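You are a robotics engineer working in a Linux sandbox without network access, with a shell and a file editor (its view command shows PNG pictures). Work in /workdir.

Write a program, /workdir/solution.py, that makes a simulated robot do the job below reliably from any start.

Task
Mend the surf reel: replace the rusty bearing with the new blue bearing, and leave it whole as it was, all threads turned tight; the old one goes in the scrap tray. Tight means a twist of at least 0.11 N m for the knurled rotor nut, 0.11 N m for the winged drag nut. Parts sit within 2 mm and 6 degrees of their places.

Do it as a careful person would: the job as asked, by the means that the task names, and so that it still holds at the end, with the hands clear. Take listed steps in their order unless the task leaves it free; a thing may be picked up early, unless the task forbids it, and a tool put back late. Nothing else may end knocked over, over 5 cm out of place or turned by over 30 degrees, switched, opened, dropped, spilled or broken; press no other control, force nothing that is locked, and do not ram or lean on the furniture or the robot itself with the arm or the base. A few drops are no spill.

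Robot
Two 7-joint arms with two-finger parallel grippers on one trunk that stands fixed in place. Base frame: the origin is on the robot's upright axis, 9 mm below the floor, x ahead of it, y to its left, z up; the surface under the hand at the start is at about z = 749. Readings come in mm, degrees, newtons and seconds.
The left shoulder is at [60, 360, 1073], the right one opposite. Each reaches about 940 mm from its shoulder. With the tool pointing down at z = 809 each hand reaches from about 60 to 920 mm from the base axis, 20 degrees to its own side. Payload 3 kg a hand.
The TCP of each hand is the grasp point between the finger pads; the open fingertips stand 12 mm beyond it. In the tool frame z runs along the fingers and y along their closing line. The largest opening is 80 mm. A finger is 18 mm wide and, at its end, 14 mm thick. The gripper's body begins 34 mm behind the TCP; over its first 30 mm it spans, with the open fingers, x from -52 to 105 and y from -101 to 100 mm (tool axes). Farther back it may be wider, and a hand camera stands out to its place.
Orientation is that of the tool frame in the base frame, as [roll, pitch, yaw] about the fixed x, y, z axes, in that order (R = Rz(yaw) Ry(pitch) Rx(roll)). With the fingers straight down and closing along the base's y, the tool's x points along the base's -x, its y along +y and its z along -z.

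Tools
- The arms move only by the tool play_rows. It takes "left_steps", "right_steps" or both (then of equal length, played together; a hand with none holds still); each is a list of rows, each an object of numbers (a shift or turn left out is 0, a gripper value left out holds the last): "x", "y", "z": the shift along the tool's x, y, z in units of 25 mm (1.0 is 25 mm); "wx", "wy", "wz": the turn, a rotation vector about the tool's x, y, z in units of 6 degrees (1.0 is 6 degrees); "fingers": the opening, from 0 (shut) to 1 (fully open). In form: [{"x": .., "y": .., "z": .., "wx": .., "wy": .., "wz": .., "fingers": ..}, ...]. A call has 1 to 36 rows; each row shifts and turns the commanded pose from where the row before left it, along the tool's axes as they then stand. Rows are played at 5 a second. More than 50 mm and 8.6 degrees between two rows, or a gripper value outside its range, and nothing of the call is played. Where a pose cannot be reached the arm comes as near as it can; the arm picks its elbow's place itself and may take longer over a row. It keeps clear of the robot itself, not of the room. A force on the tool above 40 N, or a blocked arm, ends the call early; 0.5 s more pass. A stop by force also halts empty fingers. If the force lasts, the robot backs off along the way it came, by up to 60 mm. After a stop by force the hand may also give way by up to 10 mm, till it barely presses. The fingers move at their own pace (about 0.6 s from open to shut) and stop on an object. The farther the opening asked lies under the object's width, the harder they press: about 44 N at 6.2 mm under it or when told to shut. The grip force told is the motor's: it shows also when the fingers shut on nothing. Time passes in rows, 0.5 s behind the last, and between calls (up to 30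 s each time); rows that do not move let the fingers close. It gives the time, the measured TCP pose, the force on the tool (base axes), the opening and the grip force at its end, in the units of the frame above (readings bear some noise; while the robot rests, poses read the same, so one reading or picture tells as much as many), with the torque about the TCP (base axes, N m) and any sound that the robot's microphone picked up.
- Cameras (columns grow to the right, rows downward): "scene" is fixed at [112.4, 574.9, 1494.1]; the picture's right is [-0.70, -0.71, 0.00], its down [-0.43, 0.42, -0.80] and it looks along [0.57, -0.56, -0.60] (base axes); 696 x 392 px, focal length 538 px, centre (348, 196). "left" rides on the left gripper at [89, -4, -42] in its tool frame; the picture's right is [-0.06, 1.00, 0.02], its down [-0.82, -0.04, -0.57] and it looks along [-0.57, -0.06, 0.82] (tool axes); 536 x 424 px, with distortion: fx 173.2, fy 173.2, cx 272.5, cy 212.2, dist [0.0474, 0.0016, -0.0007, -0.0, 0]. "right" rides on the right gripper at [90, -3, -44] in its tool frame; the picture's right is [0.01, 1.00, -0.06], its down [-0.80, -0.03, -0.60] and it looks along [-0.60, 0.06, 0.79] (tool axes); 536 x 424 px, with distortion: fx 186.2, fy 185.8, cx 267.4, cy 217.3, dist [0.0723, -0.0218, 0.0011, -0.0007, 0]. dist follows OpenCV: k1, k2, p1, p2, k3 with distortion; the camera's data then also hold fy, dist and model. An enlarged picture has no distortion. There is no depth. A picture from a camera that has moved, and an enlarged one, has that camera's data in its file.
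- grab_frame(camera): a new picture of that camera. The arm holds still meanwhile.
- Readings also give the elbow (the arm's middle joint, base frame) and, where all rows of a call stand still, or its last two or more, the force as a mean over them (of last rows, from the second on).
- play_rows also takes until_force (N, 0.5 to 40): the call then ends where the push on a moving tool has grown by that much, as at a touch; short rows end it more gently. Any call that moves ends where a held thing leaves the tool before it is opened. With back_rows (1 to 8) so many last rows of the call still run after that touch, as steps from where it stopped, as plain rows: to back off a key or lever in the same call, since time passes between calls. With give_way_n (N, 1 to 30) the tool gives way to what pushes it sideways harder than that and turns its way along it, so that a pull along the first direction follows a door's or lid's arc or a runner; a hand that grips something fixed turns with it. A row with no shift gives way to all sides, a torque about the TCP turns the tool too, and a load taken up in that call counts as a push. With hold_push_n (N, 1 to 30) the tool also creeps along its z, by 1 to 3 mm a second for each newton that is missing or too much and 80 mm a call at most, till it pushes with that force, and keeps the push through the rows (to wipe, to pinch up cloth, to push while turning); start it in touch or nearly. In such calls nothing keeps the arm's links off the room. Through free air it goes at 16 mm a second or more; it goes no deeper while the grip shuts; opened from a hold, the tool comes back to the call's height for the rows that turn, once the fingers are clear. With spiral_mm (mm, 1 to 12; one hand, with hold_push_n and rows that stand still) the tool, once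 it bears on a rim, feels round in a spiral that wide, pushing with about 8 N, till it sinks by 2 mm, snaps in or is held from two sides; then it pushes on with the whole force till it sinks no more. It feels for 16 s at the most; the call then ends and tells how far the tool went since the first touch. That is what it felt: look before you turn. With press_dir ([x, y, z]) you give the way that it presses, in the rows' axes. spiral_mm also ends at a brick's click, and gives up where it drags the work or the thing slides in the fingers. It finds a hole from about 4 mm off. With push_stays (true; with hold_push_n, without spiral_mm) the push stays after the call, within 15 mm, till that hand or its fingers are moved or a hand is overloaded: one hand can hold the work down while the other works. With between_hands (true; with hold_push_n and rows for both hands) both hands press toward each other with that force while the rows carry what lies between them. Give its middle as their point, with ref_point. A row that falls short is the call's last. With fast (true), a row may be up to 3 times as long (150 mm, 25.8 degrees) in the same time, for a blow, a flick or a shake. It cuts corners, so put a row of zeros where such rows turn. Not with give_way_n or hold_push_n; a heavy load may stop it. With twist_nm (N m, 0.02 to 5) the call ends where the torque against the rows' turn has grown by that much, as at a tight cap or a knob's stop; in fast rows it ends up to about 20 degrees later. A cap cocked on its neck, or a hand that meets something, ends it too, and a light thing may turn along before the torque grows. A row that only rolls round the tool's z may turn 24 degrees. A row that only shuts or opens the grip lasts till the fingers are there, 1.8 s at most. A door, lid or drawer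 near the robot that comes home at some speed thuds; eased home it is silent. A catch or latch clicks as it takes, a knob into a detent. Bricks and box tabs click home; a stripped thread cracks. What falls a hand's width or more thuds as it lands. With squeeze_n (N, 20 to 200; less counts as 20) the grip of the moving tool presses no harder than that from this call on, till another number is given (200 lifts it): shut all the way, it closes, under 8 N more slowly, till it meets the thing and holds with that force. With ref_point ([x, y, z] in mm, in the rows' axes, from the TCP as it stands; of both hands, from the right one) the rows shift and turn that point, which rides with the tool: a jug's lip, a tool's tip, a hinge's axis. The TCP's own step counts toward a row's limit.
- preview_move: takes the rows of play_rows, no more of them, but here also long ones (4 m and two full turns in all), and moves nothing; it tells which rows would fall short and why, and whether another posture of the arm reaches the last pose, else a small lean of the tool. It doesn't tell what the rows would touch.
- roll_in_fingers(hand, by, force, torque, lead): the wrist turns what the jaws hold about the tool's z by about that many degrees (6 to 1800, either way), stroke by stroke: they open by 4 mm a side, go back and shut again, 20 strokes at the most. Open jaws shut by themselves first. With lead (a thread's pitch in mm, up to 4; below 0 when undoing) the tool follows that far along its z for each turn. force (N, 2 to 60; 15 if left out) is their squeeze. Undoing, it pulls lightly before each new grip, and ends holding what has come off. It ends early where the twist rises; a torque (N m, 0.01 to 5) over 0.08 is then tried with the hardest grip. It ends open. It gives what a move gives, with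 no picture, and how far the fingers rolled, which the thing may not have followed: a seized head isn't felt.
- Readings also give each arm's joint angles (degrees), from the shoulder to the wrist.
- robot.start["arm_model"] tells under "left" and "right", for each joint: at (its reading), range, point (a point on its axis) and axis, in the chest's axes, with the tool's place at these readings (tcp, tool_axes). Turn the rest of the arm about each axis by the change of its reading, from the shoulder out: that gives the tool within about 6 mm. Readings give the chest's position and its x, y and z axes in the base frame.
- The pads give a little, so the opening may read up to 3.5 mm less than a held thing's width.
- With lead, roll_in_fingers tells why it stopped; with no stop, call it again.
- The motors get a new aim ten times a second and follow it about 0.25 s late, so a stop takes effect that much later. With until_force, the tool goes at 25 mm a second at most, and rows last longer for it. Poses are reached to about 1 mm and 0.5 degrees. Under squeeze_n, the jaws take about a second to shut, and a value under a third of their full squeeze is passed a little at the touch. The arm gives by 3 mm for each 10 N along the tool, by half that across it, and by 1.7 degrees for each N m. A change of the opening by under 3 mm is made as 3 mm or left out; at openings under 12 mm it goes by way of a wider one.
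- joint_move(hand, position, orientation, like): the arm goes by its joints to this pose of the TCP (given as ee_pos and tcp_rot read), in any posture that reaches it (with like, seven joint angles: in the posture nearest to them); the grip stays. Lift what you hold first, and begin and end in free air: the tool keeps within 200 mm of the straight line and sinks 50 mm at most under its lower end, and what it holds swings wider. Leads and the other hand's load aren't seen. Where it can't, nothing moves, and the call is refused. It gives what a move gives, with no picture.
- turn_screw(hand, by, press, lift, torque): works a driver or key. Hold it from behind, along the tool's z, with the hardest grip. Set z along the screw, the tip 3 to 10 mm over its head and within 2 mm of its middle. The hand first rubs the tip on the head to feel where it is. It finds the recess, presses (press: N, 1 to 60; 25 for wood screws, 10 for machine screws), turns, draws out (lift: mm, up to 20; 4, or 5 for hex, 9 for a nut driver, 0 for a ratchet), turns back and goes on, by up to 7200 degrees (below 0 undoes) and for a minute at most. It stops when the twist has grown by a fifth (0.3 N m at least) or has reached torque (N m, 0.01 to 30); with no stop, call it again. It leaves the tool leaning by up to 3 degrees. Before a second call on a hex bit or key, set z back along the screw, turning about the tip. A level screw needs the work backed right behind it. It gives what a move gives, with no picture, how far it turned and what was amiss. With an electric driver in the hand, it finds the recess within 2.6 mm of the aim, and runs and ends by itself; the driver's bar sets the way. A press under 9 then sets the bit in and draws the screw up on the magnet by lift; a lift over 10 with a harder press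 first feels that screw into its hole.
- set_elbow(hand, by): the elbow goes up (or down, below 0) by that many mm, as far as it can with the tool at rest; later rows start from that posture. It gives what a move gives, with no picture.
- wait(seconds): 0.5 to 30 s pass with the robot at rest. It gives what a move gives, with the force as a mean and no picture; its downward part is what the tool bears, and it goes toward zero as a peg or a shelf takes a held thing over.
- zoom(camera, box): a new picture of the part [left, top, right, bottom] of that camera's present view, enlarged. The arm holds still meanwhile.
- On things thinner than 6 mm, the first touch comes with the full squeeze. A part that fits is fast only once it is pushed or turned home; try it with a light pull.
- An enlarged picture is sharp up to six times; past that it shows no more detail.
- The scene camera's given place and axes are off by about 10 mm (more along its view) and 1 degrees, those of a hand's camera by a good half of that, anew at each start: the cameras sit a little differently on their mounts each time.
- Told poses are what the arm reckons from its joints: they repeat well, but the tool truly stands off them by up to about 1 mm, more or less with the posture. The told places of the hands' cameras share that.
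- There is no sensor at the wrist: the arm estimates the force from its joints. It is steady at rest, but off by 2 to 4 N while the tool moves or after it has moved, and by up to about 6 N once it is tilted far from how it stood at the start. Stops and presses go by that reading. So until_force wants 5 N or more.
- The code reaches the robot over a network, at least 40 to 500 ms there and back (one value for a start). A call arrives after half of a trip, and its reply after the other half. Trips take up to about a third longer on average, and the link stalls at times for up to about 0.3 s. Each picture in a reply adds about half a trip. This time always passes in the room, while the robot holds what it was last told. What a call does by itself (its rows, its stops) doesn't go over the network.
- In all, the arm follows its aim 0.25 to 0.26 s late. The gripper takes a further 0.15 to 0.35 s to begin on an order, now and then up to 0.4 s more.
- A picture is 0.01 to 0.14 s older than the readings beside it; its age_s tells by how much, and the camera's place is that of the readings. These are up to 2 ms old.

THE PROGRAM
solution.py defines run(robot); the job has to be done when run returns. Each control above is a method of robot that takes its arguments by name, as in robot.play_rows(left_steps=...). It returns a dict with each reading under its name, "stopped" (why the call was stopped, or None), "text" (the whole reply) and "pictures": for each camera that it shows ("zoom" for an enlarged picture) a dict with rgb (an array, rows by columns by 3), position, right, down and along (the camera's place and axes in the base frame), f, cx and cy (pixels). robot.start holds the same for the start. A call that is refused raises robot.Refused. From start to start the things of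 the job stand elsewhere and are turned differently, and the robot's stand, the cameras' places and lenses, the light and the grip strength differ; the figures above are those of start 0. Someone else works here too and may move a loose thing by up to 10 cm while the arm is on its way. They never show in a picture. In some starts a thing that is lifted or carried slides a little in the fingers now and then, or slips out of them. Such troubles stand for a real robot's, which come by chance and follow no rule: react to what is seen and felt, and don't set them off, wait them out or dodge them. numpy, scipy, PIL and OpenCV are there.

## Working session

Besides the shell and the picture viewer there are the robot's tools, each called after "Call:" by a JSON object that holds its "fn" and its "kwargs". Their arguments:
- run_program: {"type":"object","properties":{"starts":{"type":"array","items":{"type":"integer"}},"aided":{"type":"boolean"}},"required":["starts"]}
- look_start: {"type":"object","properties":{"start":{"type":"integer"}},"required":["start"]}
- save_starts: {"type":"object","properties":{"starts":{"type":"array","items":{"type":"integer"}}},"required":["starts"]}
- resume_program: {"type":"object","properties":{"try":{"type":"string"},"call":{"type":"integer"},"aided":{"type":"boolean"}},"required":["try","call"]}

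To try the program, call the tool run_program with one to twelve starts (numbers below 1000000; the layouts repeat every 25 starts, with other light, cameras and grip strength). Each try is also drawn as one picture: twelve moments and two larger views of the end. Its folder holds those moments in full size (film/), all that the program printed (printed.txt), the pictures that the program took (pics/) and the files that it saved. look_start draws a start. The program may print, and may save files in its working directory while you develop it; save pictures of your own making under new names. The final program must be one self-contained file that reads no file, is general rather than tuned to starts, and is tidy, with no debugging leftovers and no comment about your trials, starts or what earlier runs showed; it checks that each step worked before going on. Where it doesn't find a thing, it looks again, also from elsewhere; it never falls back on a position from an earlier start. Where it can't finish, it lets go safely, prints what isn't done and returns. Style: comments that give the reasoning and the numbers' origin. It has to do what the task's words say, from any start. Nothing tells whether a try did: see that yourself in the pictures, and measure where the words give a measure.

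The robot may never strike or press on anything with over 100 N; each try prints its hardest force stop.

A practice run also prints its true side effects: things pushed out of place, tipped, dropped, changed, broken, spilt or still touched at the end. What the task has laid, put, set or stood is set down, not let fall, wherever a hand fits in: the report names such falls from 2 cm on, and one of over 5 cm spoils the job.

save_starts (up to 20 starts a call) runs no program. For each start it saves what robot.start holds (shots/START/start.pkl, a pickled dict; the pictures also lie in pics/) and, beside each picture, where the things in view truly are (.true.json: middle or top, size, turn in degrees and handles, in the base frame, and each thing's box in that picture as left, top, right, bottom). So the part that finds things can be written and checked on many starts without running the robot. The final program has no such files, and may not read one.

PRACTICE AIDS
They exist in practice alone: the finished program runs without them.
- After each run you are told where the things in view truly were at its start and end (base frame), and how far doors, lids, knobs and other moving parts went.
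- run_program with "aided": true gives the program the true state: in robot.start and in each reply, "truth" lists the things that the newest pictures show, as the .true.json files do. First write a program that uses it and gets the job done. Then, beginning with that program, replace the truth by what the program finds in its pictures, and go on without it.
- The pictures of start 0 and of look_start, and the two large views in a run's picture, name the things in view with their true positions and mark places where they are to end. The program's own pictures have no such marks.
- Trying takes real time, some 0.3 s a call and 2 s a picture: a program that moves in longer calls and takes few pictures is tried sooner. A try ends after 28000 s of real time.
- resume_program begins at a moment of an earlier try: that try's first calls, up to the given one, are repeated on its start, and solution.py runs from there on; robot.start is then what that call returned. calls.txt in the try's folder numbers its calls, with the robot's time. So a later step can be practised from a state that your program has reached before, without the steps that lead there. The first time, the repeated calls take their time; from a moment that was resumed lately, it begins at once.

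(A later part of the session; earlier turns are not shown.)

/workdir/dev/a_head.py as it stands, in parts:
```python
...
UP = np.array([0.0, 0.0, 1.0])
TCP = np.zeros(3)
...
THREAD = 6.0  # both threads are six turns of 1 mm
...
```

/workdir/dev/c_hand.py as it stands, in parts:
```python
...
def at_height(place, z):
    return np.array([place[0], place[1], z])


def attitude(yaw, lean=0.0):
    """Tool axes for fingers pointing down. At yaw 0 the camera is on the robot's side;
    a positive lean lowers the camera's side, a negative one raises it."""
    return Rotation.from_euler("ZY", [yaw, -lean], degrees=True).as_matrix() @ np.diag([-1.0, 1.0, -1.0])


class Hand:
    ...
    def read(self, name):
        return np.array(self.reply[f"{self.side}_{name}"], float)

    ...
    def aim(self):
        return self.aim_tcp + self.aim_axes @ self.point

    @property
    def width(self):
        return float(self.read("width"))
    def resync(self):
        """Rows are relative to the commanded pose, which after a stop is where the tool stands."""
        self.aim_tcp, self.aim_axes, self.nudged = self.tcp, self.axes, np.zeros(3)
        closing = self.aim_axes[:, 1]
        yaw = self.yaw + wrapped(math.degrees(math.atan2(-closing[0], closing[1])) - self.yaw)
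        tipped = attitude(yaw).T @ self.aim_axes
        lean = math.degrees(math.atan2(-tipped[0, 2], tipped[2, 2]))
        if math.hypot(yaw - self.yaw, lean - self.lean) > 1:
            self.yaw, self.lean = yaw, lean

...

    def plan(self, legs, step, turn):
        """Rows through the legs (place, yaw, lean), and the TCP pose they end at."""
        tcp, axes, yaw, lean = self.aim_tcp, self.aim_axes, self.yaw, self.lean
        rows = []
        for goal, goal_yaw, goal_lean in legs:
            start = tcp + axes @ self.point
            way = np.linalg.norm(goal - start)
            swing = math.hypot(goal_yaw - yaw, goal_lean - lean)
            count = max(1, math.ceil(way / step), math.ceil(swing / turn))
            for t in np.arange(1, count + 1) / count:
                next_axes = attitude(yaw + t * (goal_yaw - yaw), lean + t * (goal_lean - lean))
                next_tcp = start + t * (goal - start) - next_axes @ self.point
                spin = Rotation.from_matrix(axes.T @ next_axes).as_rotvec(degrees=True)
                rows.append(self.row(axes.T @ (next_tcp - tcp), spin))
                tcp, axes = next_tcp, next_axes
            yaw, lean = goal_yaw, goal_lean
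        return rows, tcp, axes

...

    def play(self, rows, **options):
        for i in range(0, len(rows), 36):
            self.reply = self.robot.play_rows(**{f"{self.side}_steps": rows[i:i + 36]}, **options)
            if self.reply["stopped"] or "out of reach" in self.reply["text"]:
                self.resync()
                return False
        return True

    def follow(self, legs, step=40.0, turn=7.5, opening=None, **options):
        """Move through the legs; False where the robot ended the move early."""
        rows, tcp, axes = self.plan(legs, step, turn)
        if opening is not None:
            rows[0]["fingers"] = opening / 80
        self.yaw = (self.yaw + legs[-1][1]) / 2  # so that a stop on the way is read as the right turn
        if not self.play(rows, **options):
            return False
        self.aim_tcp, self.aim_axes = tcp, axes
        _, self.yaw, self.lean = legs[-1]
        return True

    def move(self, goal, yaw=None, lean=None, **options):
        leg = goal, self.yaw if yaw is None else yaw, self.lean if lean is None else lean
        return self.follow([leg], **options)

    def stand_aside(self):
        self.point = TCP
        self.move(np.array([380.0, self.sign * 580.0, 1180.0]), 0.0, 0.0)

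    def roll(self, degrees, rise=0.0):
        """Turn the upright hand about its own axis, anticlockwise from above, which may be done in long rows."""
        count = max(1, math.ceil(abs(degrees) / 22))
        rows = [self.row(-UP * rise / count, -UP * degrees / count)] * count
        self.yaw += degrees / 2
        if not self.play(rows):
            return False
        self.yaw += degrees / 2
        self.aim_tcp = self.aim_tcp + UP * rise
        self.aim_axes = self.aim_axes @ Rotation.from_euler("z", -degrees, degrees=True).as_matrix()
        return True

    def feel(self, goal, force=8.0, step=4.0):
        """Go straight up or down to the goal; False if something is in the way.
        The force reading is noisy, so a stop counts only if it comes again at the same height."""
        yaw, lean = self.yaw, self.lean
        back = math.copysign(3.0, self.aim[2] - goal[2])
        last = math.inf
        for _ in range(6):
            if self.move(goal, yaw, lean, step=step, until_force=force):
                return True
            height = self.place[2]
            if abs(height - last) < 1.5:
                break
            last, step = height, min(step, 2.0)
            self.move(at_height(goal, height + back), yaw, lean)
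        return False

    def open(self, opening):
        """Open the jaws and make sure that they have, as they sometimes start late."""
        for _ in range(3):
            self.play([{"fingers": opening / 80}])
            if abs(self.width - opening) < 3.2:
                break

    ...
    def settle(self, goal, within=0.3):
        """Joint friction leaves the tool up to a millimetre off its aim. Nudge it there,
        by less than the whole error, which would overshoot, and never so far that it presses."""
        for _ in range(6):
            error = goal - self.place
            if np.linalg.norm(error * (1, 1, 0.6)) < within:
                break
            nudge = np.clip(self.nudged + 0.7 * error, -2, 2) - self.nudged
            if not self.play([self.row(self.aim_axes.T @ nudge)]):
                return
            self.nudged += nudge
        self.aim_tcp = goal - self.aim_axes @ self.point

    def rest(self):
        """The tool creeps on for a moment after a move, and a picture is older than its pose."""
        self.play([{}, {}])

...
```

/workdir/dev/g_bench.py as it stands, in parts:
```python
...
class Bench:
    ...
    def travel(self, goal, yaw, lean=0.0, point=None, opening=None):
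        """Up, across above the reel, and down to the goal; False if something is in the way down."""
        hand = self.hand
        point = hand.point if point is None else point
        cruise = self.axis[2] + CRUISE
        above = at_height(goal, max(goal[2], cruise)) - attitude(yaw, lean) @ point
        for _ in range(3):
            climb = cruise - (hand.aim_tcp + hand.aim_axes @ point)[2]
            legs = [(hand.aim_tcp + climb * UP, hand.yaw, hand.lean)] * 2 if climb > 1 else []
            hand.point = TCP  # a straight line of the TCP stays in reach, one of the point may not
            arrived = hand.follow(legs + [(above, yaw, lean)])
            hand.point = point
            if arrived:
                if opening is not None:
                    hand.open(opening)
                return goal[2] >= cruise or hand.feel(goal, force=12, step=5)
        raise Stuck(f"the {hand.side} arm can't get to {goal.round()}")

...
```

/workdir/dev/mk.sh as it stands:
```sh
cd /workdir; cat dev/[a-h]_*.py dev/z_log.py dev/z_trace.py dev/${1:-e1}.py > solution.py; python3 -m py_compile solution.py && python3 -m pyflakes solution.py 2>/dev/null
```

```bash
cd /workdir && cat dev/h_job.py
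```

```text
class Repair:
    """The steps on the reel, as its leaflet shows them."""

    def __init__(self, robot):
        self.robot = robot
        self.hands = [Hand(robot, "left"), Hand(robot, "right")]
        self.drag_nut = Part("drag nut", 17, 18.8, 156.7, (0, 16.9, 4), black, 24.5, 6.2, 30, direction=wing_angle)
        self.spool = Part("spool", 28.5, 49, 107.8, (3.4, 27.2, 48.7), pale, 51, 54, 70)
        self.shim = Part("shim", 11, 5, 127, (3.3, 10.9, 4.5), red, 12.7, 20.5, 30)
        self.gear = Part("clicker gear", 8, 6, 121, (3.2, 7.8, 6), pale, 12.8, 14.2, 24)
        self.rotor_nut = Part("rotor nut", 10.5, 13, 106, (5.3, 10.3, 13), yellow, 21, 19.1, 27)
        self.rotor = Part("rotor", 40, 56, 84, (5.5, 22.7, 22), black, 59, 7, 16, direction=rotor_angle)
        self.retainer = Part("retainer", 16.5, 10, 91, (5.4, 16.2, 10), pale, 3, 32.3, 43, (-6, 0, 12), -35)
        self.old = Part("rusty bearing", 11, 11, 88, (5.2, 10.9, 11), rusty, 15, 20.7, 32)
        self.new = Part("blue bearing", 11, 11, 88, (6.4, 9.1, 11), blue, 15, 20.7, 32)
        self.hand = self.bench = self.axis = None
        self.wing = self.slack = None

    def on_axis(self, height):
        return self.axis + height * UP

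    @property
    def level(self):
        """Height of the hand's point above the table."""
        return self.hand.place[2] - self.axis[2]

    @property
    def between_arms(self):
        """The yaw at which the fingers pass between the rotor's arms."""
        return self.bench.facing - 90 * self.hand.sign

    # ----- Finding things -----

    def find_reel(self):
        views = [View(picture) for picture in self.robot.start["pictures"].values()]
        for foot, _ in reel_candidates(views, 742.0):
            self.hands.sort(key=lambda hand: np.linalg.norm(foot - hand.shoulder))
            self.hand = self.hands[0]
            self.hands[1].stand_aside()
            seen = self.measure_reel(foot + FLANGE_RIM * UP)
            if seen:
                self.axis, self.slack, self.wing, facing = seen
                self.rotor.hold = (0, -35.3 * self.hand.sign, 0)  # by the arm on this hand's side
                self.bench = Bench(self.hands, self.axis, facing, [
                    self.drag_nut, self.spool, self.shim, self.gear, self.rotor_nut, self.rotor, self.retainer,
                    self.old, self.new])
                return
        raise Stuck("the reel wasn't found")

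    def measure_reel(self, guess):
        """The reel's foot, the turns that its drag nut is short of tight, and the directions
        of that nut's wing and of the rotor; None if it isn't at the guess."""
        hand = self.hand
        views = []
        for point, height, yaw, lean in (
                (TCP, 135, 0, 0), (TCP, 135, -90 * hand.sign, 0), (CAMERA, 160, hand.side_yaw(guess), -35),
                (TCP, 135, -180 * hand.sign, 0), (CAMERA, 150, -180 * hand.sign, 0),
                (CAMERA, 260, -180 * hand.sign, 0)):
            hand.point = point
            hand.move(guess + height * UP, yaw, lean)
            views.append(hand.close_up(guess, 50 if views else 70))
            seen, match = spot_flange(views[-1], guess, 35)
            if match < 0.5:
                return None
            if len(views) == 1:
                guess = seen
        fix, flange, nut, misfit = calibrate(views, guess)
        if misfit > 0.3:
            return None
        hand.fix = fix
        foot = at_height(nut, flange[2] - FLANGE_RIM)
        slack = float(np.clip(nut[2] - flange[2] - 4.9, 0, THREAD))  # the rims are 4.9 mm apart when tight
        return foot, slack, wing_angle(views, nut - 5 * UP), wrapped(rotor_angle(views, foot + self.rotor.seat * UP))

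    def find_things(self):
        self.bench.locate_tray()
        self.bench.locate(self.new)

    def yaw_on_reel(self, part):
        if part.lean:
            return self.hand.side_yaw(self.axis)
        if part is self.drag_nut:
            return self.hand.yaws(-180, 0)[1]
        if part is self.rotor_nut:
            return self.between_arms + 45
        if part in (self.shim, self.gear):
            return self.between_arms
        if part is self.rotor and abs(wrapped(self.hand.yaw - part.angle)) > 90:
            return self.bench.facing - 180 * self.hand.sign
        return self.bench.facing

    # ----- The rotor and its nut -----

    def square_rotor(self, within=2):
        """The rotor spins freely and the fingers brush it; turn it back to how it stood. Gives its direction."""
        hand, facing = self.hand, self.bench.facing
        foot = self.on_axis(self.rotor.seat)
        for _ in range(TRIES + 3):
            error = wrapped(rotor_angle(self.bench.look_round(self.on_axis(140), 48), foot) - facing)
            if abs(error) < within:
                return facing + error
            turn = float(np.clip(-error, -60, 60))
            halfway = facing + wrapped(error + turn / 2 + 30 * hand.sign, 180) - 30 * hand.sign
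            nearer = np.sign(heading(halfway + 90) @ (hand.shoulder - foot))
            if self.bench.pick(replace(self.rotor, hold=(0, -35.3 * nearer, 0)), foot, halfway - turn / 2, 20):
                hand.move(hand.aim, halfway + turn / 2, turn=4)
                hand.open(self.rotor.opening)
        raise Stuck("the rotor can't be turned back")

    def nut_strokes(self, way, **options):
        """Turn the rotor nut stroke by stroke, anticlockwise for way +1, yielding the angle of each.
        The palm meets the shaft before upright fingers reach the seated nut. Leaning by 25 degrees
        they get down to 115.3 mm, and the rotor's arms leave them a quarter turn."""
        hand, nut = self.hand, self.rotor_nut
        yaws = [yaw for yaw in self.between_arms + way * np.arange(-44, 45, 2)
                if hand.reaches(self.on_axis(130), attitude(yaw, 25))]
        grip, clear = self.on_axis(116.2), self.on_axis(118.5)
        if not yaws or not self.bench.travel(self.on_axis(145), self.between_arms, 25, np.array([5.0, 0, 12]), 25):
            raise Stuck("the fingers don't get to the rotor nut")
        hand.settle(self.on_axis(145), 0.5)
        if not hand.feel(clear):
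            raise Stuck("the fingers don't get down to the rotor nut")
        misses = 0
        while misses < 3:
            hand.follow([(clear, hand.yaw, 25), (clear, yaws[0], 25), (clear, yaws[0], 25), (grip, yaws[0], 25)])
            start = hand.yaw
            if hand.grip(nut):
                hand.move(grip, yaws[-1], **options)
            turned = abs(hand.yaw - start) * hand.holds(nut)
            misses = 0 if turned else misses + 1
            hand.open(25)
            yield turned

    def leave_nut(self):
        hand = self.hand
        hand.follow([(self.on_axis(118.5), yaw, 25) for yaw in (hand.yaw, self.between_arms)])

    # ----- Taking apart -----

    def take_off(self, part, grip=None):
        """Take the part off the reel and stand it on the table."""
        self.bench.survey()
        lifted = False
        for _ in range(TRIES):
            if grip() if grip else self.bench.pick(part, self.on_axis(part.seat), self.yaw_on_reel(part)):
                lifted = True
                if self.lift_off(part) and self.bench.set_down(part, self.hand):
                    return
                self.hand.open(part.opening)
            elif lifted:  # it slipped out, and not back down the shaft
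                return self.bench.locate(part)
        raise Stuck(f"the {part.name} won't come off")

    def lift_off(self, part):
        return self.hand.feel(self.on_axis(SHAFT_TOP + 6), force=12, step=5) and self.hand.holds(part)

    def undo_drag_nut(self):
        hand, nut = self.hand, self.drag_nut
        low, high = hand.yaws(-180, 0)
        if not self.bench.pick(nut, self.on_axis(nut.seat + self.slack), low + self.wing, squeeze=25):
            return False
        turns = self.slack
        while True:
            stroke = high - hand.yaw
            hand.roll(stroke, np.clip(THREAD - turns, 0, stroke / 360))
            turns += stroke / 360
            if turns > THREAD + 0.4:
                return hand.grip(nut)
            hand.open(42)
            hand.roll(low - hand.yaw)
            hand.settle(self.on_axis(nut.seat + min(turns, THREAD)), 0.8)
            if not hand.grip(nut, squeeze=25):
                return False

    def undo_rotor_nut(self):
        nut = self.rotor_nut
        for _, turned in zip(range(50), self.nut_strokes(+1)):
            self.nut_turns -= turned / 360
            if self.nut_turns < -0.1:
                break
        self.nut_turns = 1.0  # should it not come off
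        self.leave_nut()
        return self.bench.pick(nut, self.on_axis(nut.seat + THREAD - 0.6), self.between_arms)

    def grip_rotor(self):
        return self.bench.pick(self.rotor, self.on_axis(self.rotor.seat), self.square_rotor(within=15))

    def pull_old_bearing(self):
        hand, old = self.hand, self.old
        yaw = hand.side_yaw(self.axis)
        self.bench.travel(self.on_axis(PINION_TOP + 15), yaw, -40, CORNER, 28)
        hand.settle(self.on_axis(PINION_TOP + 15), 0.5)
        hand.feel(self.on_axis(NECK_TOP + 3))
        if hand.feel(self.on_axis(NECK_TOP - 5), force=6, step=1) or abs(self.level - NECK_TOP) > 2.5:
            raise Stuck("the fingers don't get down to the rusty bearing")
        bottom = self.level + 0.3
        way = 1
        for rise, pull in ((5, 4.0), (34, 8.0)):
            hand.open(28)
            hand.move(self.on_axis(bottom), yaw - 20 * way, -40)
            hand.settle(self.on_axis(bottom), 0.5)
            if not hand.grip(old):
                hand.open(28)
                return self.bench.pick(old, self.on_axis(PINION_TOP), self.bench.facing)
            for _ in range(14):
                hand.move(self.on_axis(self.level + pull), yaw + 20 * way, turn=4)
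                way = -way
                if self.level > bottom + rise or not hand.holds(old):
                    break
        return True

    # ----- Putting together -----

    def put_on(self, part, rests_at=None):
        """Fetch the part and lower it down the shaft till it rests; the hand still holds it."""
        hand = self.hand
        rests_at = rests_at or part.seat
        above = self.on_axis(SHAFT_TOP + 3)
        for _ in range(TRIES):
            self.bench.fetch(part, hand)
            yaw = self.yaw_on_reel(part)
            if self.bench.travel(above, yaw, part.lean):
                self.inspect(part)
                hand.settle(above)
                if hand.feel(self.on_axis(max(SHAFT_TOP - 6, rests_at - 1.2)), force=6, step=1.5):
                    hand.feel(self.on_axis(rests_at - 1.2))
            if not hand.holds(part):  # it slipped out, perhaps down the shaft
                self.bench.pick(part, self.on_axis(rests_at), yaw)
            if hand.holds(part) and self.level < rests_at + 1.5:
                part.place = None
                return
            if self.lift_off(part):
                self.bench.set_down(part, hand)
        raise Stuck(f"the {part.name} won't go on")

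    def refit(self, part):
        self.put_on(part)
        self.hand.open(part.opening)

    def fit_new_bearing(self):
        hand, new = self.hand, self.new
        self.put_on(new, PINION_TOP)
        yaw = hand.yaw
        for twist, depth in ((-30, 4.5), (0, 5), (-30, 5.5), (0, 5.5)):
            hand.move(self.on_axis(PINION_TOP - depth), yaw + twist * hand.sign, 0)
        hand.move(self.on_axis(self.level))
        hand.open(new.opening)
        top = new.seat + new.height
        self.bench.travel(self.on_axis(PINION_TOP + 15), hand.side_yaw(self.axis), -40, CORNER, 14)
        hand.settle(self.on_axis(PINION_TOP + 15), 0.5)
        hand.move(self.on_axis(top - 2), step=2)
        for _ in range(8):
            before = self.level
            hand.move(self.on_axis(before - 7.5), lean=-40, step=1.5)
            if self.level > before - 0.3:
                break
        if self.level > top + 1.2:
            raise Stuck("the blue bearing won't go home")

    def fit_rotor_nut(self):
        hand, nut = self.hand, self.rotor_nut
        self.put_on(nut, nut.seat + THREAD)
        hand.roll(-90, -0.6)
        hand.open(nut.opening)
        turns, stops = 0.25, 0
        for _, turned in zip(range(60), self.nut_strokes(-1, twist_nm=0.14)):
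            turns += turned / 360
            stops = stops + 1 if 0 < turned < 40 else 0
            if stops >= 3 and turns > THREAD:
                break
        else:
            raise Stuck("the rotor nut doesn't get tight")
        self.leave_nut()
        next(self.nut_strokes(-1))
        self.leave_nut()

    def fit_drag_nut(self):
        hand, nut = self.hand, self.drag_nut
        self.put_on(nut, nut.seat + THREAD)
        low, high = hand.yaws(-180, 0)
        hand.grip(nut, squeeze=20)
        turned = 0.0
        while hand.width < nut.width + 1.8:
            if turned > (THREAD + 2) * 360:
                raise Stuck("the drag nut doesn't get tight")
            if hand.yaw < low + 1:
                hand.open(42)
                hand.roll(high - hand.yaw)
                hand.point = nut.foot_in_tool()
                hand.settle(self.on_axis(nut.seat + max(THREAD - turned / 360, 0)), 0.8)
                if not hand.grip(nut, squeeze=20):
                    raise Stuck("the drag nut can't be gripped")
            stroke = min(hand.yaw - low, max(15, THREAD * 360 - 15 - turned))
            hand.roll(-stroke, -stroke / 360)
            turned += stroke
        hand.open(44)

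    def check_reel(self):
        self.bench.rise()
        seen = self.measure_reel(self.on_axis(FLANGE_RIM))
        if not seen:
            raise Stuck("the reel doesn't look as it did")
        foot, slack, _, facing = seen
        if np.linalg.norm(foot - self.axis) > 1.5 or slack > 0.6 or abs(wrapped(facing - self.bench.facing)) > 6:
            raise Stuck("a part doesn't sit as it did")

    def steps(self):
        self.nut_turns = THREAD
        return [
            ("find the reel", self.find_reel),
            ("find the blue bearing and the scrap tray", self.find_things),
            ("take off the drag nut", lambda: self.take_off(self.drag_nut, self.undo_drag_nut)),
            ("take off the spool", lambda: self.take_off(self.spool)),
            ("feel the shaft", self.touch_shaft),
            ("take off the shim", lambda: self.take_off(self.shim)),
            ("take off the clicker gear", lambda: self.take_off(self.gear)),
            ("take off the rotor nut", lambda: self.take_off(self.rotor_nut, self.undo_rotor_nut)),
            ("take off the rotor", lambda: self.take_off(self.rotor, self.grip_rotor)),
            ("take off the retainer", lambda: self.take_off(self.retainer)),
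            ("take off the rusty bearing", lambda: self.take_off(self.old, self.pull_old_bearing)),
            ("put the rusty bearing in the scrap tray", lambda: self.bench.scrap(self.old)),
            ("fit the blue bearing", self.fit_new_bearing),
            ("refit the retainer", lambda: self.refit(self.retainer)),
            ("refit the rotor", lambda: self.refit(self.rotor)),
            ("refit and tighten the rotor nut", self.fit_rotor_nut),
            ("turn the rotor back", self.square_rotor),
            ("refit the clicker gear", lambda: self.refit(self.gear)),
            ("refit the shim", lambda: self.refit(self.shim)),
            ("refit the spool", lambda: self.refit(self.spool)),
            ("refit and tighten the drag nut", self.fit_drag_nut),
            ("check the reel", self.check_reel),
        ]
```

```bash
cd /workdir && cat dev/d_fit.py dev/e_reel.py dev/f_part.py
```

```text
def spokes(count):
    angles = np.arange(count) * 2 * math.pi / count
    return np.stack([np.cos(angles), np.sin(angles), np.zeros(count)], -1)


def level_grid(middle, reach, pitch):
    steps = np.arange(-round(reach / pitch), round(reach / pitch) + 1) * pitch
    x, y = np.meshgrid(steps, steps, indexing="ij")
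    return middle + np.stack([x, y, np.zeros_like(x)], -1)


def rim_pixels(view, middle, radius, wall, span, step=0):
    """Edge pixels within `span` mm of the outline of an upright disc whose top is at `middle`,
    and how far under that top each lies: where the wall faces the camera the outline is its foot.
    `step` is +1 or -1 where it's known to get brighter or darker outwards."""
    outward = spokes(120)
    drop = np.where(outward @ (view.eye - middle) > radius, wall, 0.0)
    offsets = np.linspace(-span, span, 2 * round(span / 0.08) + 1)
    points = (middle - drop[:, None] * UP)[:, None] + outward[:, None] * (radius + offsets)[:, None]
    slope = np.gradient(cv2.GaussianBlur(view.colours(points), (0, 1), 2.0), axis=1)
    strength = np.nan_to_num(step * slope.sum(-1) if step else np.linalg.norm(slope, axis=-1))
    best = np.clip(strength.argmax(1), 1, len(offsets) - 2)
    before, peak, after = (strength[np.arange(len(best)), best + k] for k in (-1, 0, 1))
    clear = (peak > np.maximum(before, after)) & (peak > 0.3 * np.median(peak))
    between = 0.5 * (after - before) / np.maximum(2 * peak - before - after, 1e-6)  # the parabola's top
    found = radius + offsets[best] + between * (offsets[1] - offsets[0])
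    return view.project(middle - drop[:, None] * UP + outward * found[:, None])[clear], drop[clear]


def rim_misfit(view, pixels, drop, middle, radius):
    return np.linalg.norm((view.on_level(pixels, middle[2] - drop) - middle)[:, :2], axis=1) - radius


def spot_flange(view, guess, reach):
    """Middle of the spool's pale flange round the black drag nut, and how well it matches (0 to 1)."""
    grid = level_grid(guess, reach + 30, 0.5)
    grey = view.colours(grid).mean(-1)
    grey = np.nan_to_num(grey, nan=np.nanmedian(grey))
    radius = np.linalg.norm(level_grid(TCP, 30, 0.5), axis=-1)
    pattern = np.select([radius < 17, radius < 27.5], [0.0, 1.0], 0.35).astype(np.float32)
    match = cv2.matchTemplate(grey, pattern, cv2.TM_CCOEFF_NORMED)
    i, j = np.unravel_index(match.argmax(), match.shape)
    return grid[i + 60, j + 60], float(match[i, j])


def ramp(value, low, high):
    return np.clip(np.nan_to_num((value - low) / (high - low)), 0, 1)


def reel_likeness(view, feet):
    """How much the picture looks like the whole reel standing at each of these places (0 to 1):
    orange skirt, teal line, pale flange, black nut."""
    toward = (view.eye - feet) * (1, 1, 0)
    toward /= np.linalg.norm(toward, axis=-1, keepdims=True) + 1e-6
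    aside = np.cross(UP, toward)

    def band(radius, height, angles):
        ways = [toward * math.cos(a) + aside * math.sin(a) for a in np.radians(angles)]
        return np.array([view.colours(feet + radius * way + height * UP) for way in ways]) + 4

    skirt, line = band(28, 124, (-30, 0, 30)), band(25, 146, (-30, 0, 30))
    flange, nut = band(23, 157, (-100, -50, 0, 50, 100)), band(8, 162, (0, 120, 240))
    orange = ramp((skirt[..., 0] - skirt[..., 1:].max(-1)) / skirt.sum(-1), 0.05, 0.18).mean(0)
    teal = ramp(np.minimum(line[..., 1] - line[..., 0], 3 * (line[..., 1] - 0.9 * line[..., 2]))
                / line.sum(-1), 0.02, 0.12).mean(0)
    ring = ramp(flange.min(-1) / nut.max(-1).mean(0), 1.1, 2.0).mean(0)
    return ((orange + 0.1) * (teal + 0.3) * (ring + 0.1) / 1.573).astype(np.float32)


def reel_candidates(views, table):
    """Likely places of the reel's foot, the best first. The cameras disagree by a
    centimetre or two, so each one's evidence is spread that far before they are added."""
    feet = level_grid(np.array([600.0, 0.0, table]), 480, 4)
    maps = [reel_likeness(view, feet) for view in views]
    votes = sum(cv2.GaussianBlur(cv2.dilate(m, np.ones((7, 7))), (0, 0), 2.5) for m in maps)
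    found = []
    while len(found) < 3 and votes.max() > 0.3:
        best = np.unravel_index(votes.argmax(), votes.shape)
        found.append((feet[best], votes.max()))
        votes[np.linalg.norm(feet - feet[best], axis=-1) < 70] = 0
    return found


def calibrate(views, guess):
    """The hand camera's error, and the middles of the spool's flange and of the drag nut's disc.
    Both rims must come out at one place from every view."""
    spread = np.repeat([6.0, 0.6], 3)  # how far the told camera pose may be off
    pixels = [view.project(spot_flange(view, guess, 30)[0]) for view in views]

    def middles_apart(q):
        for view in views:
            view.correct(q[:6])
        return np.concatenate([(view.on_level(pixel, q[8]) - q[6:])[:2] for view, pixel in zip(views, pixels)]
                              + [q[:6] / spread, (q[8:] - guess[2]) / 20])

    def rims_apart(q):
        misfits = [0.1 * q[:6] / spread]
        for view, (flange, nut) in zip(views, rims):
            view.correct(q[:6])
            misfits += [rim_misfit(view, *flange, q[6:9], q[12]), rim_misfit(view, *nut, q[9:12], q[13])]
        return np.concatenate(misfits)

    q = least_squares(middles_apart, np.r_[np.zeros(6), guess]).x
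    q = np.r_[q, q[6:] + 5.5 * UP, 27.3, 16.9]
    for span in (3.0, 1.5, 0.8):
        rims = []
        for view in views:
            view.correct(q[:6])
            edge, drop = rim_pixels(view, q[6:9], q[12], 1.0, span, -1)
            far = drop == 0  # the flange's near side shows two edges close together
            rims.append(((edge[far], drop[far]), rim_pixels(view, q[9:12], q[13], 4.6, span, +1)))
        fit = least_squares(rims_apart, q, loss="cauchy", f_scale=span / 4)
        q = fit.x
    rims_apart(q)
    return q[:6], q[6:9], q[9:12], float(np.median(abs(fit.fun)))


def heading(degrees):
    return np.array([math.cos(math.radians(degrees)), math.sin(math.radians(degrees)), 0.0])


def wing_angle(views, foot):
    """Direction of the drag nut's wing (0 to 180). It is black on black, but its edges stand
    out once the picture is averaged along them."""
    along, across = np.meshgrid(np.arange(-13, 13.1, 0.5), np.arange(-5.5, 5.6, 0.2), indexing="ij")

    def sharpness(angle):
        points = foot + 18.8 * UP + along[..., None] * heading(angle) + across[..., None] * heading(angle + 90)
        return sum(np.nansum(np.diff(np.median(np.log(view.colours(points).sum(-1) + 20), axis=0)) ** 2)
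                   for view in views)

    return float(max(range(180), key=sharpness))


def rotor_angle(views, foot):
    """Direction of the rotor's bail. The dark tops of its two arms give the angle, the bright wire the side."""
    ring = spokes(16)
    arms = np.vstack([ring * (6.0, 3.1, 0) + (0, side * 35.0, 56) for side in (1, -1)])
    outward = 0.8 * np.vstack([ring, ring])
    wire = np.array([heading(a) for a in range(-70, 71, 5)])

    def brightness(points, angle):
        turned = foot + Rotation.from_euler("z", angle, degrees=True).apply(points)
        return np.array([np.log(view.colours(turned).mean(-1) + 10) for view in views])

    def arm_edges(angle):
        step = brightness(arms + outward, angle) - brightness(arms - outward, angle)
        return np.nansum(np.minimum(np.maximum(step, -0.5 * step), 0.5))

    def wire_gleam(angle):
        inside, on, outside = (brightness(wire * r + (51 + 5 * wire[:, :1]) * UP, angle) for r in (36.5, 38.7, 41))
        return np.nansum(np.minimum(abs(on - inside), 0.3) + np.minimum(abs(on - outside), 0.3))

    angles = np.arange(-90, 90, 0.5)
    scores = np.array([arm_edges(angle) for angle in angles])
    angle = angles[sum(np.roll(scores, k) for k in range(-2, 3)).argmax()]
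    return float(max((angle, angle + 180), key=wire_gleam))


# How well a pixel has a colour (0 to 1). The picture's median brightness counts as 1,
# and the limits leave room for the cameras' colour casts.

def blue(r, g, b):
    return ramp((b - r) / (b + r), 0.12, 0.3) * ramp(b / g, 1.05, 1.25)


def red(r, g, b):
    return ramp(r / np.maximum(g, b), 1.4, 1.9)


def rusty(r, g, b):
    return ramp(r / g, 1.1, 1.3) * ramp(g / b, 1.05, 1.25)


def yellow(r, g, b):
    return ramp((r - b) / (r + b), 0.2, 0.34) * ramp(g / r, 0.5, 0.62)


def pale(r, g, b):
    return ramp(np.min([r, g, b], 0) / np.max([r, g, b], 0), 0.55, 0.72) * ramp(g, 0.5, 0.75)


def black(r, g, b):
    return ramp(np.max([r, g, b], 0), 0.85, 0.65)


def spot_ring(view, part, guess, reach):
    """The foot, within `reach` of the guess, at which the picture best shows the part's ring, and how
    well (0 to 1). Edges count by their direction alone: steel on the grey table has next to no contrast."""
    inner, outer, height = part.ring
    pitch = 0.5
    feet = level_grid(guess, reach + outer + 2, pitch)
    image = cv2.GaussianBlur(view.colours(feet + height * UP), (0, 0), 0.8)
    along_x, along_y = np.gradient(np.log(image + 20), axis=(0, 1))
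    edges = np.nan_to_num(((along_x + 1j * along_y) ** 2).sum(-1))  # squared, so that either sign counts
    edges /= abs(edges) + 0.03 ** 2
    shares = (image + 4) / (np.median(view.rgb) + 4)
    coloured = part.colour(*np.moveaxis(shares, -1, 0))

    offsets = level_grid(TCP, outer + 2, pitch) @ (1, 1j, 0)
    radius = abs(offsets)

    def summed(values, weights):
        return cv2.filter2D(values.astype(np.float32), -1, weights.astype(np.float32),
                            borderType=cv2.BORDER_CONSTANT)

    def circle(size):
        weights = np.exp(-((radius - size) / 0.6) ** 2)
        outward = weights / weights.sum() * np.exp(2j * np.angle(offsets))
        return np.maximum(summed(edges.real, outward.real) + summed(edges.imag, outward.imag), 0)

    band = (radius > inner + 0.6) & (radius < outer - 0.6)
    rims = np.sqrt(circle(outer) * circle(inner or outer))
    score = rims * summed(coloured, band / band.sum()) ** 2 * (abs(feet - guess).max(-1) < reach)
    top = np.maximum(score - 0.8 * score.max(), 0) + 1e-12
    top *= np.linalg.norm(feet - feet[np.unravel_index(score.argmax(), score.shape)], axis=-1) < 2
    return np.tensordot(top, feet, 2) / top.sum(), float(score.max())


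def spot_tray(view, guess, reach):
    """Middle of the yellow tray (100 by 80 mm, its rim 22 mm up), or None."""
    grid = level_grid(guess, reach, 2)
    mask = yellow(*np.moveaxis(view.colours(grid + 20 * UP) + 4, -1, 0)) > 0.7
    mask = cv2.morphologyEx(mask.astype(np.uint8), cv2.MORPH_CLOSE, np.ones((3, 3)))
    fits = []
    for outline in cv2.findContours(mask, cv2.RETR_EXTERNAL, cv2.CHAIN_APPROX_SIMPLE)[0]:
        (j, i), sides, _ = cv2.minAreaRect(outline)
        misfit = abs(2 * np.sort(sides) - (80, 100)).sum()
        if misfit < 35 and cv2.contourArea(outline) > 0.7 * np.prod(sides):
            fits.append((misfit, i, j))
    return grid[0, 0] + 2 * np.array([*min(fits)[1:], 0]) if fits else None
```

```bash
cd /workdir && cat dev/z_log.py dev/z_trace.py dev/e1.py dev/e2.py dev/lib.py; ls runs | tail -15; cat runs/052*/printed.txt
```

```text
# ---------------- development logging ----------------
import pickle as _pk
_LOG = {"n": 0, "tag": ""}
def _save(hand, view, kind, target=None):
    p = dict(view.picture); p["rgb"] = cv2.imencode(".png", np.asarray(p["rgb"], np.uint8))[1].tobytes()
    d = dict(picture=p, kind=kind, target=target, tag=_LOG["tag"], tcp=hand.tcp, axes=hand.axes, yaw=hand.yaw, lean=hand.lean,
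             width=hand.width, side=hand.side, fix=hand.fix, truth=hand.reply.get("truth"), clock=hand.reply.get("clock"))
    _pk.dump(d, open("v%03d_%s.pkl" % (_LOG["n"], _LOG["tag"].replace(" ", "-")), "wb")); _LOG["n"] += 1
_cu, _pi = Hand.close_up, Hand.picture
def _close_up(self, target, radius):
    v = _cu(self, target, radius); _save(self, v, "zoom", np.array(target)); return v
def _picture(self):
    v = _pi(self); _save(self, v, "plain"); return v
Hand.close_up, Hand.picture = _close_up, _picture
# ---------------- development trace ----------------
np.set_printoptions(precision=1, suppress=True, linewidth=200)
_TR = open("trace.txt", "w"); _S = {"job": None, "calls": 0}
def _t(*a): print(*a, file=_TR, flush=True)
def _state(h):
    j = _S["job"]; ax = j.axis if j is not None and j.axis is not None else np.zeros(3)
    return f"#{_S['calls']} t={h.reply['clock']} {h.side[0]} at={h.place-ax} y={h.yaw:.0f} l={h.lean:.0f} w={h.width} g={h.read('grasp_force'):.0f} F={h.read('contact_force')} Tz={h.read('torque')[2]} j={h.read('joint angles')[[2,3,5,6]].round()} err={h.place-h.aim} nud={h.nudged}"
def _wrap(cls, name, depth):
    f = getattr(cls, name)
    def g(self, *a, **k):
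        r = f(self, *a, **k)
        h = self if isinstance(self, Hand) else self.hand
        args = [x.name if isinstance(x, Part) else round(x, 1) for x in a if isinstance(x, (Part, int, float))]
        if h is not None: _t(" " * depth + name, *args, "->", r if not isinstance(r, (list, View, tuple)) else "..", _state(h))
        return r
    setattr(cls, name, g)
for _n in ("move", "roll", "feel", "grip", "settle"): _wrap(Hand, _n, 4)
for _n in ("travel", "pick", "set_down", "fetch", "lower", "sight", "sight_tray"): _wrap(Bench, _n, 2)
class _Robot:
    def __init__(s, r): s.r = r; s.start = r.start; s.Refused = r.Refused
    def __getattr__(s, n):
        f = getattr(s.r, n)
        def g(**k):
            _S["calls"] += 1; r = f(**k)
            known = ('clock', 'left_', 'right_', 'chest ', 'left joints', 'right joints', 'stops so far')
            if n == "play_rows":
                for l in r["text"].split("\n"):
                    if not l.startswith(known): _t("      |", l[:200])
            if n in ("zoom", "grab_frame"): _note(r)
            return r
        return g
_SEEN = {}
def _note(r):
    names = [t["name"] for t in r.get("truth") or []]
    for t in r.get("truth") or []:
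        if names.count(t["name"]) > 1 or "pawl" in t["name"]: continue
        c = np.array(t.get("centre") or t.get("top")); old = _SEEN.get(t["name"]); _SEEN[t["name"]] = c
        j = _S["job"]; ax = j.axis if j.axis is not None else np.zeros(3)
        if old is None or np.linalg.norm(c - old) > 1.9: _t("   TRUTH", r.get("clock"), t["name"], None if old is None else old - ax, "->", c - ax, t.get("yaw"), t.get("tilt"))
_sr = spot_ring
def spot_ring(view, part, guess, reach):
    f, s = _sr(view, part, guess, reach); _t("   ring", part.name, f - _S["job"].axis, round(s, 2)); return f, s
def _truth(job, hand=None):
    h = hand or job.hand; out = {}
    for cam in (h.side, "scene"):
        for t in job.robot.grab_frame(camera=cam).get("truth") or []: out.setdefault(t["name"], t)
    return out
def inspect(self,part):
    t=_LOG['tag'];_LOG['tag']='hand '+part.name;self.hand.close_up(self.hand.place+UP*part.height/2,part.radius+12);_LOG['tag']=t
Repair.inspect=inspect
def touch_shaft(self):
    h=self.hand
    self.bench.travel(self.on_axis(SHAFT_TOP + 4), -90 * h.sign, point=TIPS, opening=0)
    h.move(self.on_axis(SHAFT_TOP-2.5),step=.5);h.rest()
    print('   touch dz %.2f'%(self.level-SHAFT_TOP),h.read('contact_force'))
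Repair.touch_shaft=touch_shaft
def _dump(job,k):
    b=job.bench
    _pk.dump(dict(k=k,calls=_S['calls'],job={a:v for a,v in vars(job).items() if isinstance(v,(float,int,np.ndarray))},
      parts={a:dict(place=v.place,angle=v.angle,hold=v.hold) for a,v in vars(job).items() if isinstance(v,Part)},
      hands=[(h.side,h.fix,h.yaw,h.lean,h.point,h.first_pose,{**h.first_picture,'rgb':None}) for h in job.hands],facing=b.facing,tray=b.tray),open('state%02d.pk'%k,'wb'))
def run(robot):
    job=_S['job']=Repair(_Robot(robot));out=[]
    try:
        for k,(name,step) in enumerate(job.steps()):
            _LOG['tag']='%02d '%k+name.split()[-1];_t('=====',k,name);step();_dump(job,k+1)
            out.append('%d:%.0f'%(k,job.hand.reply['clock']))
            if k==1: print('axis',job.axis,'slack %.2f'%job.slack,job.wing,job.bench.facing,job.hand.side)
        print('ALL DONE')
    except Stuck as e: print('STUCK',name,e)
    print(*out)
    _LOG['tag']='end'
    job.bench.rise();job.bench.survey()
def run(robot):
    h=Hand(robot,'left');np.set_printoptions(precision=3)
    for yaw,lean in ((0,0),(-60,25)):
      for sh,sp in (((.14,0,0),(0,0,0)),((0,0,.04),(0,0,0)),((0,0,.06),(0,0,0)),((0,.26,0),(0,0,0)),((0,0,0),(0,0,.04)),((0,0,0),(0,0,.14)),((0,0,0),(0,.06,0))):
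        h.resync();h.move(np.array([500.,200,1000]),yaw,lean);h.rest();a=h.tcp;r=h.read('tcp_rot')
        h.play([h.row(np.array(sh,float),np.array(sp,float))]*108);h.rest()
        print(yaw,lean,sh,sp,'asked',h.aim_axes@sh,'got',(h.tcp-a)/108,wrapped(h.read('tcp_rot')-r)/108)
import glob,pickle,os,sys,json
import numpy as np,cv2
from PIL import Image
np.set_printoptions(precision=2,suppress=True,linewidth=170)
for _f in sorted(glob.glob('/workdir/dev/[a-h]_*.py')): exec(compile(open(_f).read(),_f,'exec'))
def load(f):
    d=pickle.load(open(f,'rb'));d['picture']['rgb']=cv2.imdecode(np.frombuffer(d['picture']['rgb'],np.uint8),1);d['view']=View(d['picture'],d['fix']);d['file']=f
    d['tr']={}
    for t in d['truth'] or []: d['tr'].setdefault(t['name'],t)
    return d
def loads(pat): return [load(f) for f in sorted(glob.glob('/workdir/runs/'+pat+'.pkl'))]
def sheet(ims,cols,w=268,out='/workdir/pics/m.png',labels=None):
    ims=[np.clip(np.nan_to_num(i),0,255).astype(np.uint8) for i in ims];ims=[i if i.ndim==3 else np.dstack([i]*3) for i in ims]
    h=int(ims[0].shape[0]*w/ims[0].shape[1]);ims=[cv2.resize(i,(w,h),interpolation=cv2.INTER_AREA if w<i.shape[1] else cv2.INTER_CUBIC) for i in ims]
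    for i,l in zip(ims,labels or []): cv2.putText(i,str(l),(2,12),0,.45,(255,255,0),1)
    while len(ims)%cols: ims.append(ims[0]*0)
    Image.fromarray(np.vstack([np.hstack(ims[i:i+cols]) for i in range(0,len(ims),cols)])).save(out)
def truth(n):
    o={}
    for f in glob.glob(f'/workdir/shots/{n}/**/*.true.json',recursive=True):
        d=json.load(open(f)); d=d if isinstance(d,list) else d.get('things',d)
        for t in d: o.setdefault(t['name'],t)
    return o
def start(n): return pickle.load(open(f'/workdir/shots/{n}/start.pkl','rb'))
def dots(im,view,P,col=(255,0,255)):
    for u,v in view.project(np.asarray(P).reshape(-1,3)):
        if 0<=u<im.shape[1]-1 and 0<=v<im.shape[0]-1: im[int(round(v)),int(round(u))]=col
    return im
class _R: start=start(1)
JOB=Repair(_R);PARTS={p.name:p for p in vars(JOB).values() if isinstance(p,Part)}
048_start6
048_start7
049_start0
049_start3
050_start1
050_start7
051_start0
051_start11
051_start2
051_start4
051_start6
051_start7
051_start8
051_start9
052_start1
0 0 (0.14, 0, 0) (0, 0, 0) asked [-0.14  0.    0.  ] got [-0.094  0.006  0.001] [0. 0. 0.]
0 0 (0, 0, 0.04) (0, 0, 0) asked [ 0.    0.   -0.04] got [0. 0. 0.] [0. 0. 0.]
0 0 (0, 0, 0.06) (0, 0, 0) asked [ 0.    0.   -0.06] got [-0.001 -0.001 -0.104] [0. 0. 0.]
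0 0 (0, 0.26, 0) (0, 0, 0) asked [0.   0.26 0.  ] got [-0.005  0.301  0.002] [0.    0.    0.001]
0 0 (0, 0, 0) (0, 0, 0.04) asked [0. 0. 0.] got [0.001 0.001 0.001] [ 0.     0.    -0.037]
0 0 (0, 0, 0) (0, 0, 0.14) asked [0. 0. 0.] got [ 0.     0.    -0.003] [ 0.     0.    -0.135]
0 0 (0, 0, 0) (0, 0.06, 0) asked [0. 0. 0.] got [ 0.001  0.003 -0.001] [-0.001 -0.056  0.   ]
-60 25 (0.14, 0, 0) (0, 0, 0) asked [-0.063  0.11  -0.059] got [-0.034  0.077 -0.046] [0. 0. 0.]
-60 25 (0, 0, 0.04) (0, 0, 0) asked [ 0.008 -0.015 -0.036] got [ 0.     0.    -0.001] [0. 0. 0.]
-60 25 (0, 0, 0.06) (0, 0, 0) asked [ 0.013 -0.022 -0.054] got [ 0.018 -0.03  -0.088] [0. 0. 0.]
-60 25 (0, 0.26, 0) (0, 0, 0) asked [0.225 0.13  0.   ] got [0.259 0.145 0.002] [0. 0. 0.]
-60 25 (0, 0, 0) (0, 0, 0.04) asked [0. 0. 0.] got [0.002 0.002 0.   ] [-0.014 -0.001 -0.037]
-60 25 (0, 0, 0) (0, 0, 0.14) asked [0. 0. 0.] got [0.002 0.002 0.001] [-0.062 -0.01  -0.151]
Traceback (most recent call last):
  File "solution.py", line 1145, in run
    h.resync();h.move(np.array([500.,200,1000]),yaw,lean);h.rest();a=h.tcp;r=h.read('tcp_rot')
               ~~~~~~^^^^^^^^^^^^^^^^^^^^^^^^^^^^^^^^^^^^
  File "solution.py", line 225, in move
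    return self.follow([leg], **options)
           ~~~~~~~~~~~^^^^^^^^^^^^^^^^^^
  File "solution.py", line 217, in follow
    if not self.play(rows, **options):
           ~~~~~~~~~^^^^^^^^^^^^^^^^^
  File "solution.py", line 205, in play
    self.reply = self.robot.play_rows(**{f"{self.side}_steps": rows[i:i + 36]}, **options)
                 ~~~~~~~~~~~~~~~~~~~~^^^^^^^^^^^^^^^^^^^^^^^^^^^^^^^^^^^^^^^^^^^^^^^^^^^^^
Refused: row 1 steps farther than a row can; nothing moved
```

```bash
cd /workdir && cp dev/[a-h]_*.py dev/old/ && python3 - <<'EOF'
import re
p='dev/c_hand.py';s=open(p).read()
s=s.replace('''        return self.aim_tcp + self.aim_axes @ self.point

    @property
    def width''','''        return self.sent_tcp + self.sent_axes @ self.point - self.nudge

    @property
    def width''')
s=s.replace('''        self.aim_tcp, self.aim_axes, self.nudged = self.tcp, self.axes, np.zeros(3)
        closing = self.aim_axes[:, 1]''','''        self.sent_tcp, self.sent_axes, self.nudge = self.tcp, self.axes, np.zeros(3)
        closing = self.sent_axes[:, 1]''')
s=s.replace("tipped = attitude(yaw).T @ self.aim_axes","tipped = attitude(yaw).T @ self.sent_axes")
a=s.index('    def plan(self');b=s.index('    def move(self')
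s=s[:a]+'''    def play(self, rows, **options):
        """False where the robot ended the move early."""
        for i in range(0, len(rows), 36):
            self.reply = self.robot.play_rows(**{f"{self.side}_steps": rows[i:i + 36]}, **options)
            if self.reply["stopped"] or "out of reach" in self.reply["text"]:
                self.resync()
                return False
        return True

    def row(self, shift, spin):
        """The next row. The robot rounds shifts to 0.1 mm, which would add up if it weren't followed here."""
        shift, spin = np.round(shift, 1), np.round(spin, 2)
        self.sent_tcp = self.sent_tcp + self.sent_axes @ shift
        self.sent_axes = self.sent_axes @ Rotation.from_rotvec(spin, degrees=True).as_matrix()
        return dict(zip(("x", "y", "z", "wx", "wy", "wz"), map(float, (*shift / 25, *spin / 6))))

    def rows_to(self, place, axes):
        shift = self.sent_axes.T @ (place + self.nudge - axes @ self.point - self.sent_tcp)
        spin = Rotation.from_matrix(self.sent_axes.T @ axes).as_rotvec(degrees=True)
        excess = max(np.linalg.norm(shift) / 49, np.linalg.norm(spin) / 8.4)  # over a row's limits
        if excess <= 1:
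            return [self.row(shift, spin)]
        return [self.row(shift / excess, spin / excess)] + self.rows_to(place, axes)

    def follow(self, legs, step=40.0, turn=7.5, **options):
        """Move in straight legs (place, yaw, lean), by at most `step` mm and `turn` degrees a row."""
        rows, start = [], np.r_[self.aim, self.yaw, self.lean]
        for end in map(np.hstack, legs):
            count = max(1, np.linalg.norm((end - start)[:3]) / step, np.linalg.norm((end - start)[3:]) / turn)
            for pose in np.linspace(start, end, math.ceil(count) + 1)[1:]:
                rows += self.rows_to(pose[:3], attitude(*pose[3:]))
            start = end
        self.yaw = (self.yaw + legs[-1][1]) / 2  # so that a stop on the way is read as the right turn
        if not self.play(rows, **options):
            return False
        _, self.yaw, self.lean = legs[-1]
        return True

'''+s[b:]
a=s.index('        rows = [self.row(-UP * rise / count');b=s.index('    def feel(')
s=s[:a]+'''        rises = np.diff(np.linspace(0, rise, count + 1).round(1))
        self.yaw += degrees / 2
        if not self.play([self.row(-UP * each, -UP * degrees / count) for each in rises]):
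            return False
        self.yaw += degrees / 2
        return True

'''+s[b:]
a=s.index('            error = goal - self.place\n');b=s.index('    def rest(')
s=s[:a]+'''            if np.linalg.norm((goal - self.place) * (1, 1, 0.6)) < within:
                break
            self.nudge = np.clip(self.nudge + 0.7 * (self.aim - self.place), -2, 2)
            self.move(goal)

'''+s[b:]
open(p,'w').write(s)

p='dev/g_bench.py';s=open(p).read()
a=s.index('        for _ in range(3):\n            climb');b=s.index('            hand.point = point\n')
s=s[:a]+'''        for _ in range(3):
            hand.point = TCP  # a straight line of the TCP stays in reach, one of the point may not
            top = at_height(hand.aim, max(hand.aim[2], cruise - (hand.axes @ point)[2]))
            legs = [(top, hand.yaw, hand.lean)] * 2 if top[2] > hand.aim[2] + 1 else []
            if abs(lean - hand.lean) > 10:  # turning while it leans would take the wrist out of reach
                legs += [(top, hand.yaw, 0), (above, yaw, 0)]
            arrived = hand.follow(legs + [(above, yaw, lean)])
'''+s[b:]
open(p,'w').write(s)
p='dev/z_trace.py';s=open(p).read()
s=s.replace('h.nudged','h.nudge');open(p,'w').write(s)
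p='dev/h_job.py';s=open(p).read()
s=s.replace("        self.nut_turns = THREAD\n        return [","        return [").replace("        self.wing = self.slack = None\n","        self.wing = self.slack = None\n        self.nut_turns = THREAD\n")
open(p,'w').write(s)
EOF
grep -n "aim_tcp\|aim_axes\|nudged\|opening=" dev/[a-h]_*.py dev/z_*.py dev/e1.py; sh dev/mk.sh
```

```text
dev/g_bench.py:54:    def travel(self, goal, yaw, lean=0.0, point=None, opening=None):
dev/e1.py:6:    self.bench.travel(self.on_axis(SHAFT_TOP + 4), -90 * h.sign, point=TIPS, opening=0)
```

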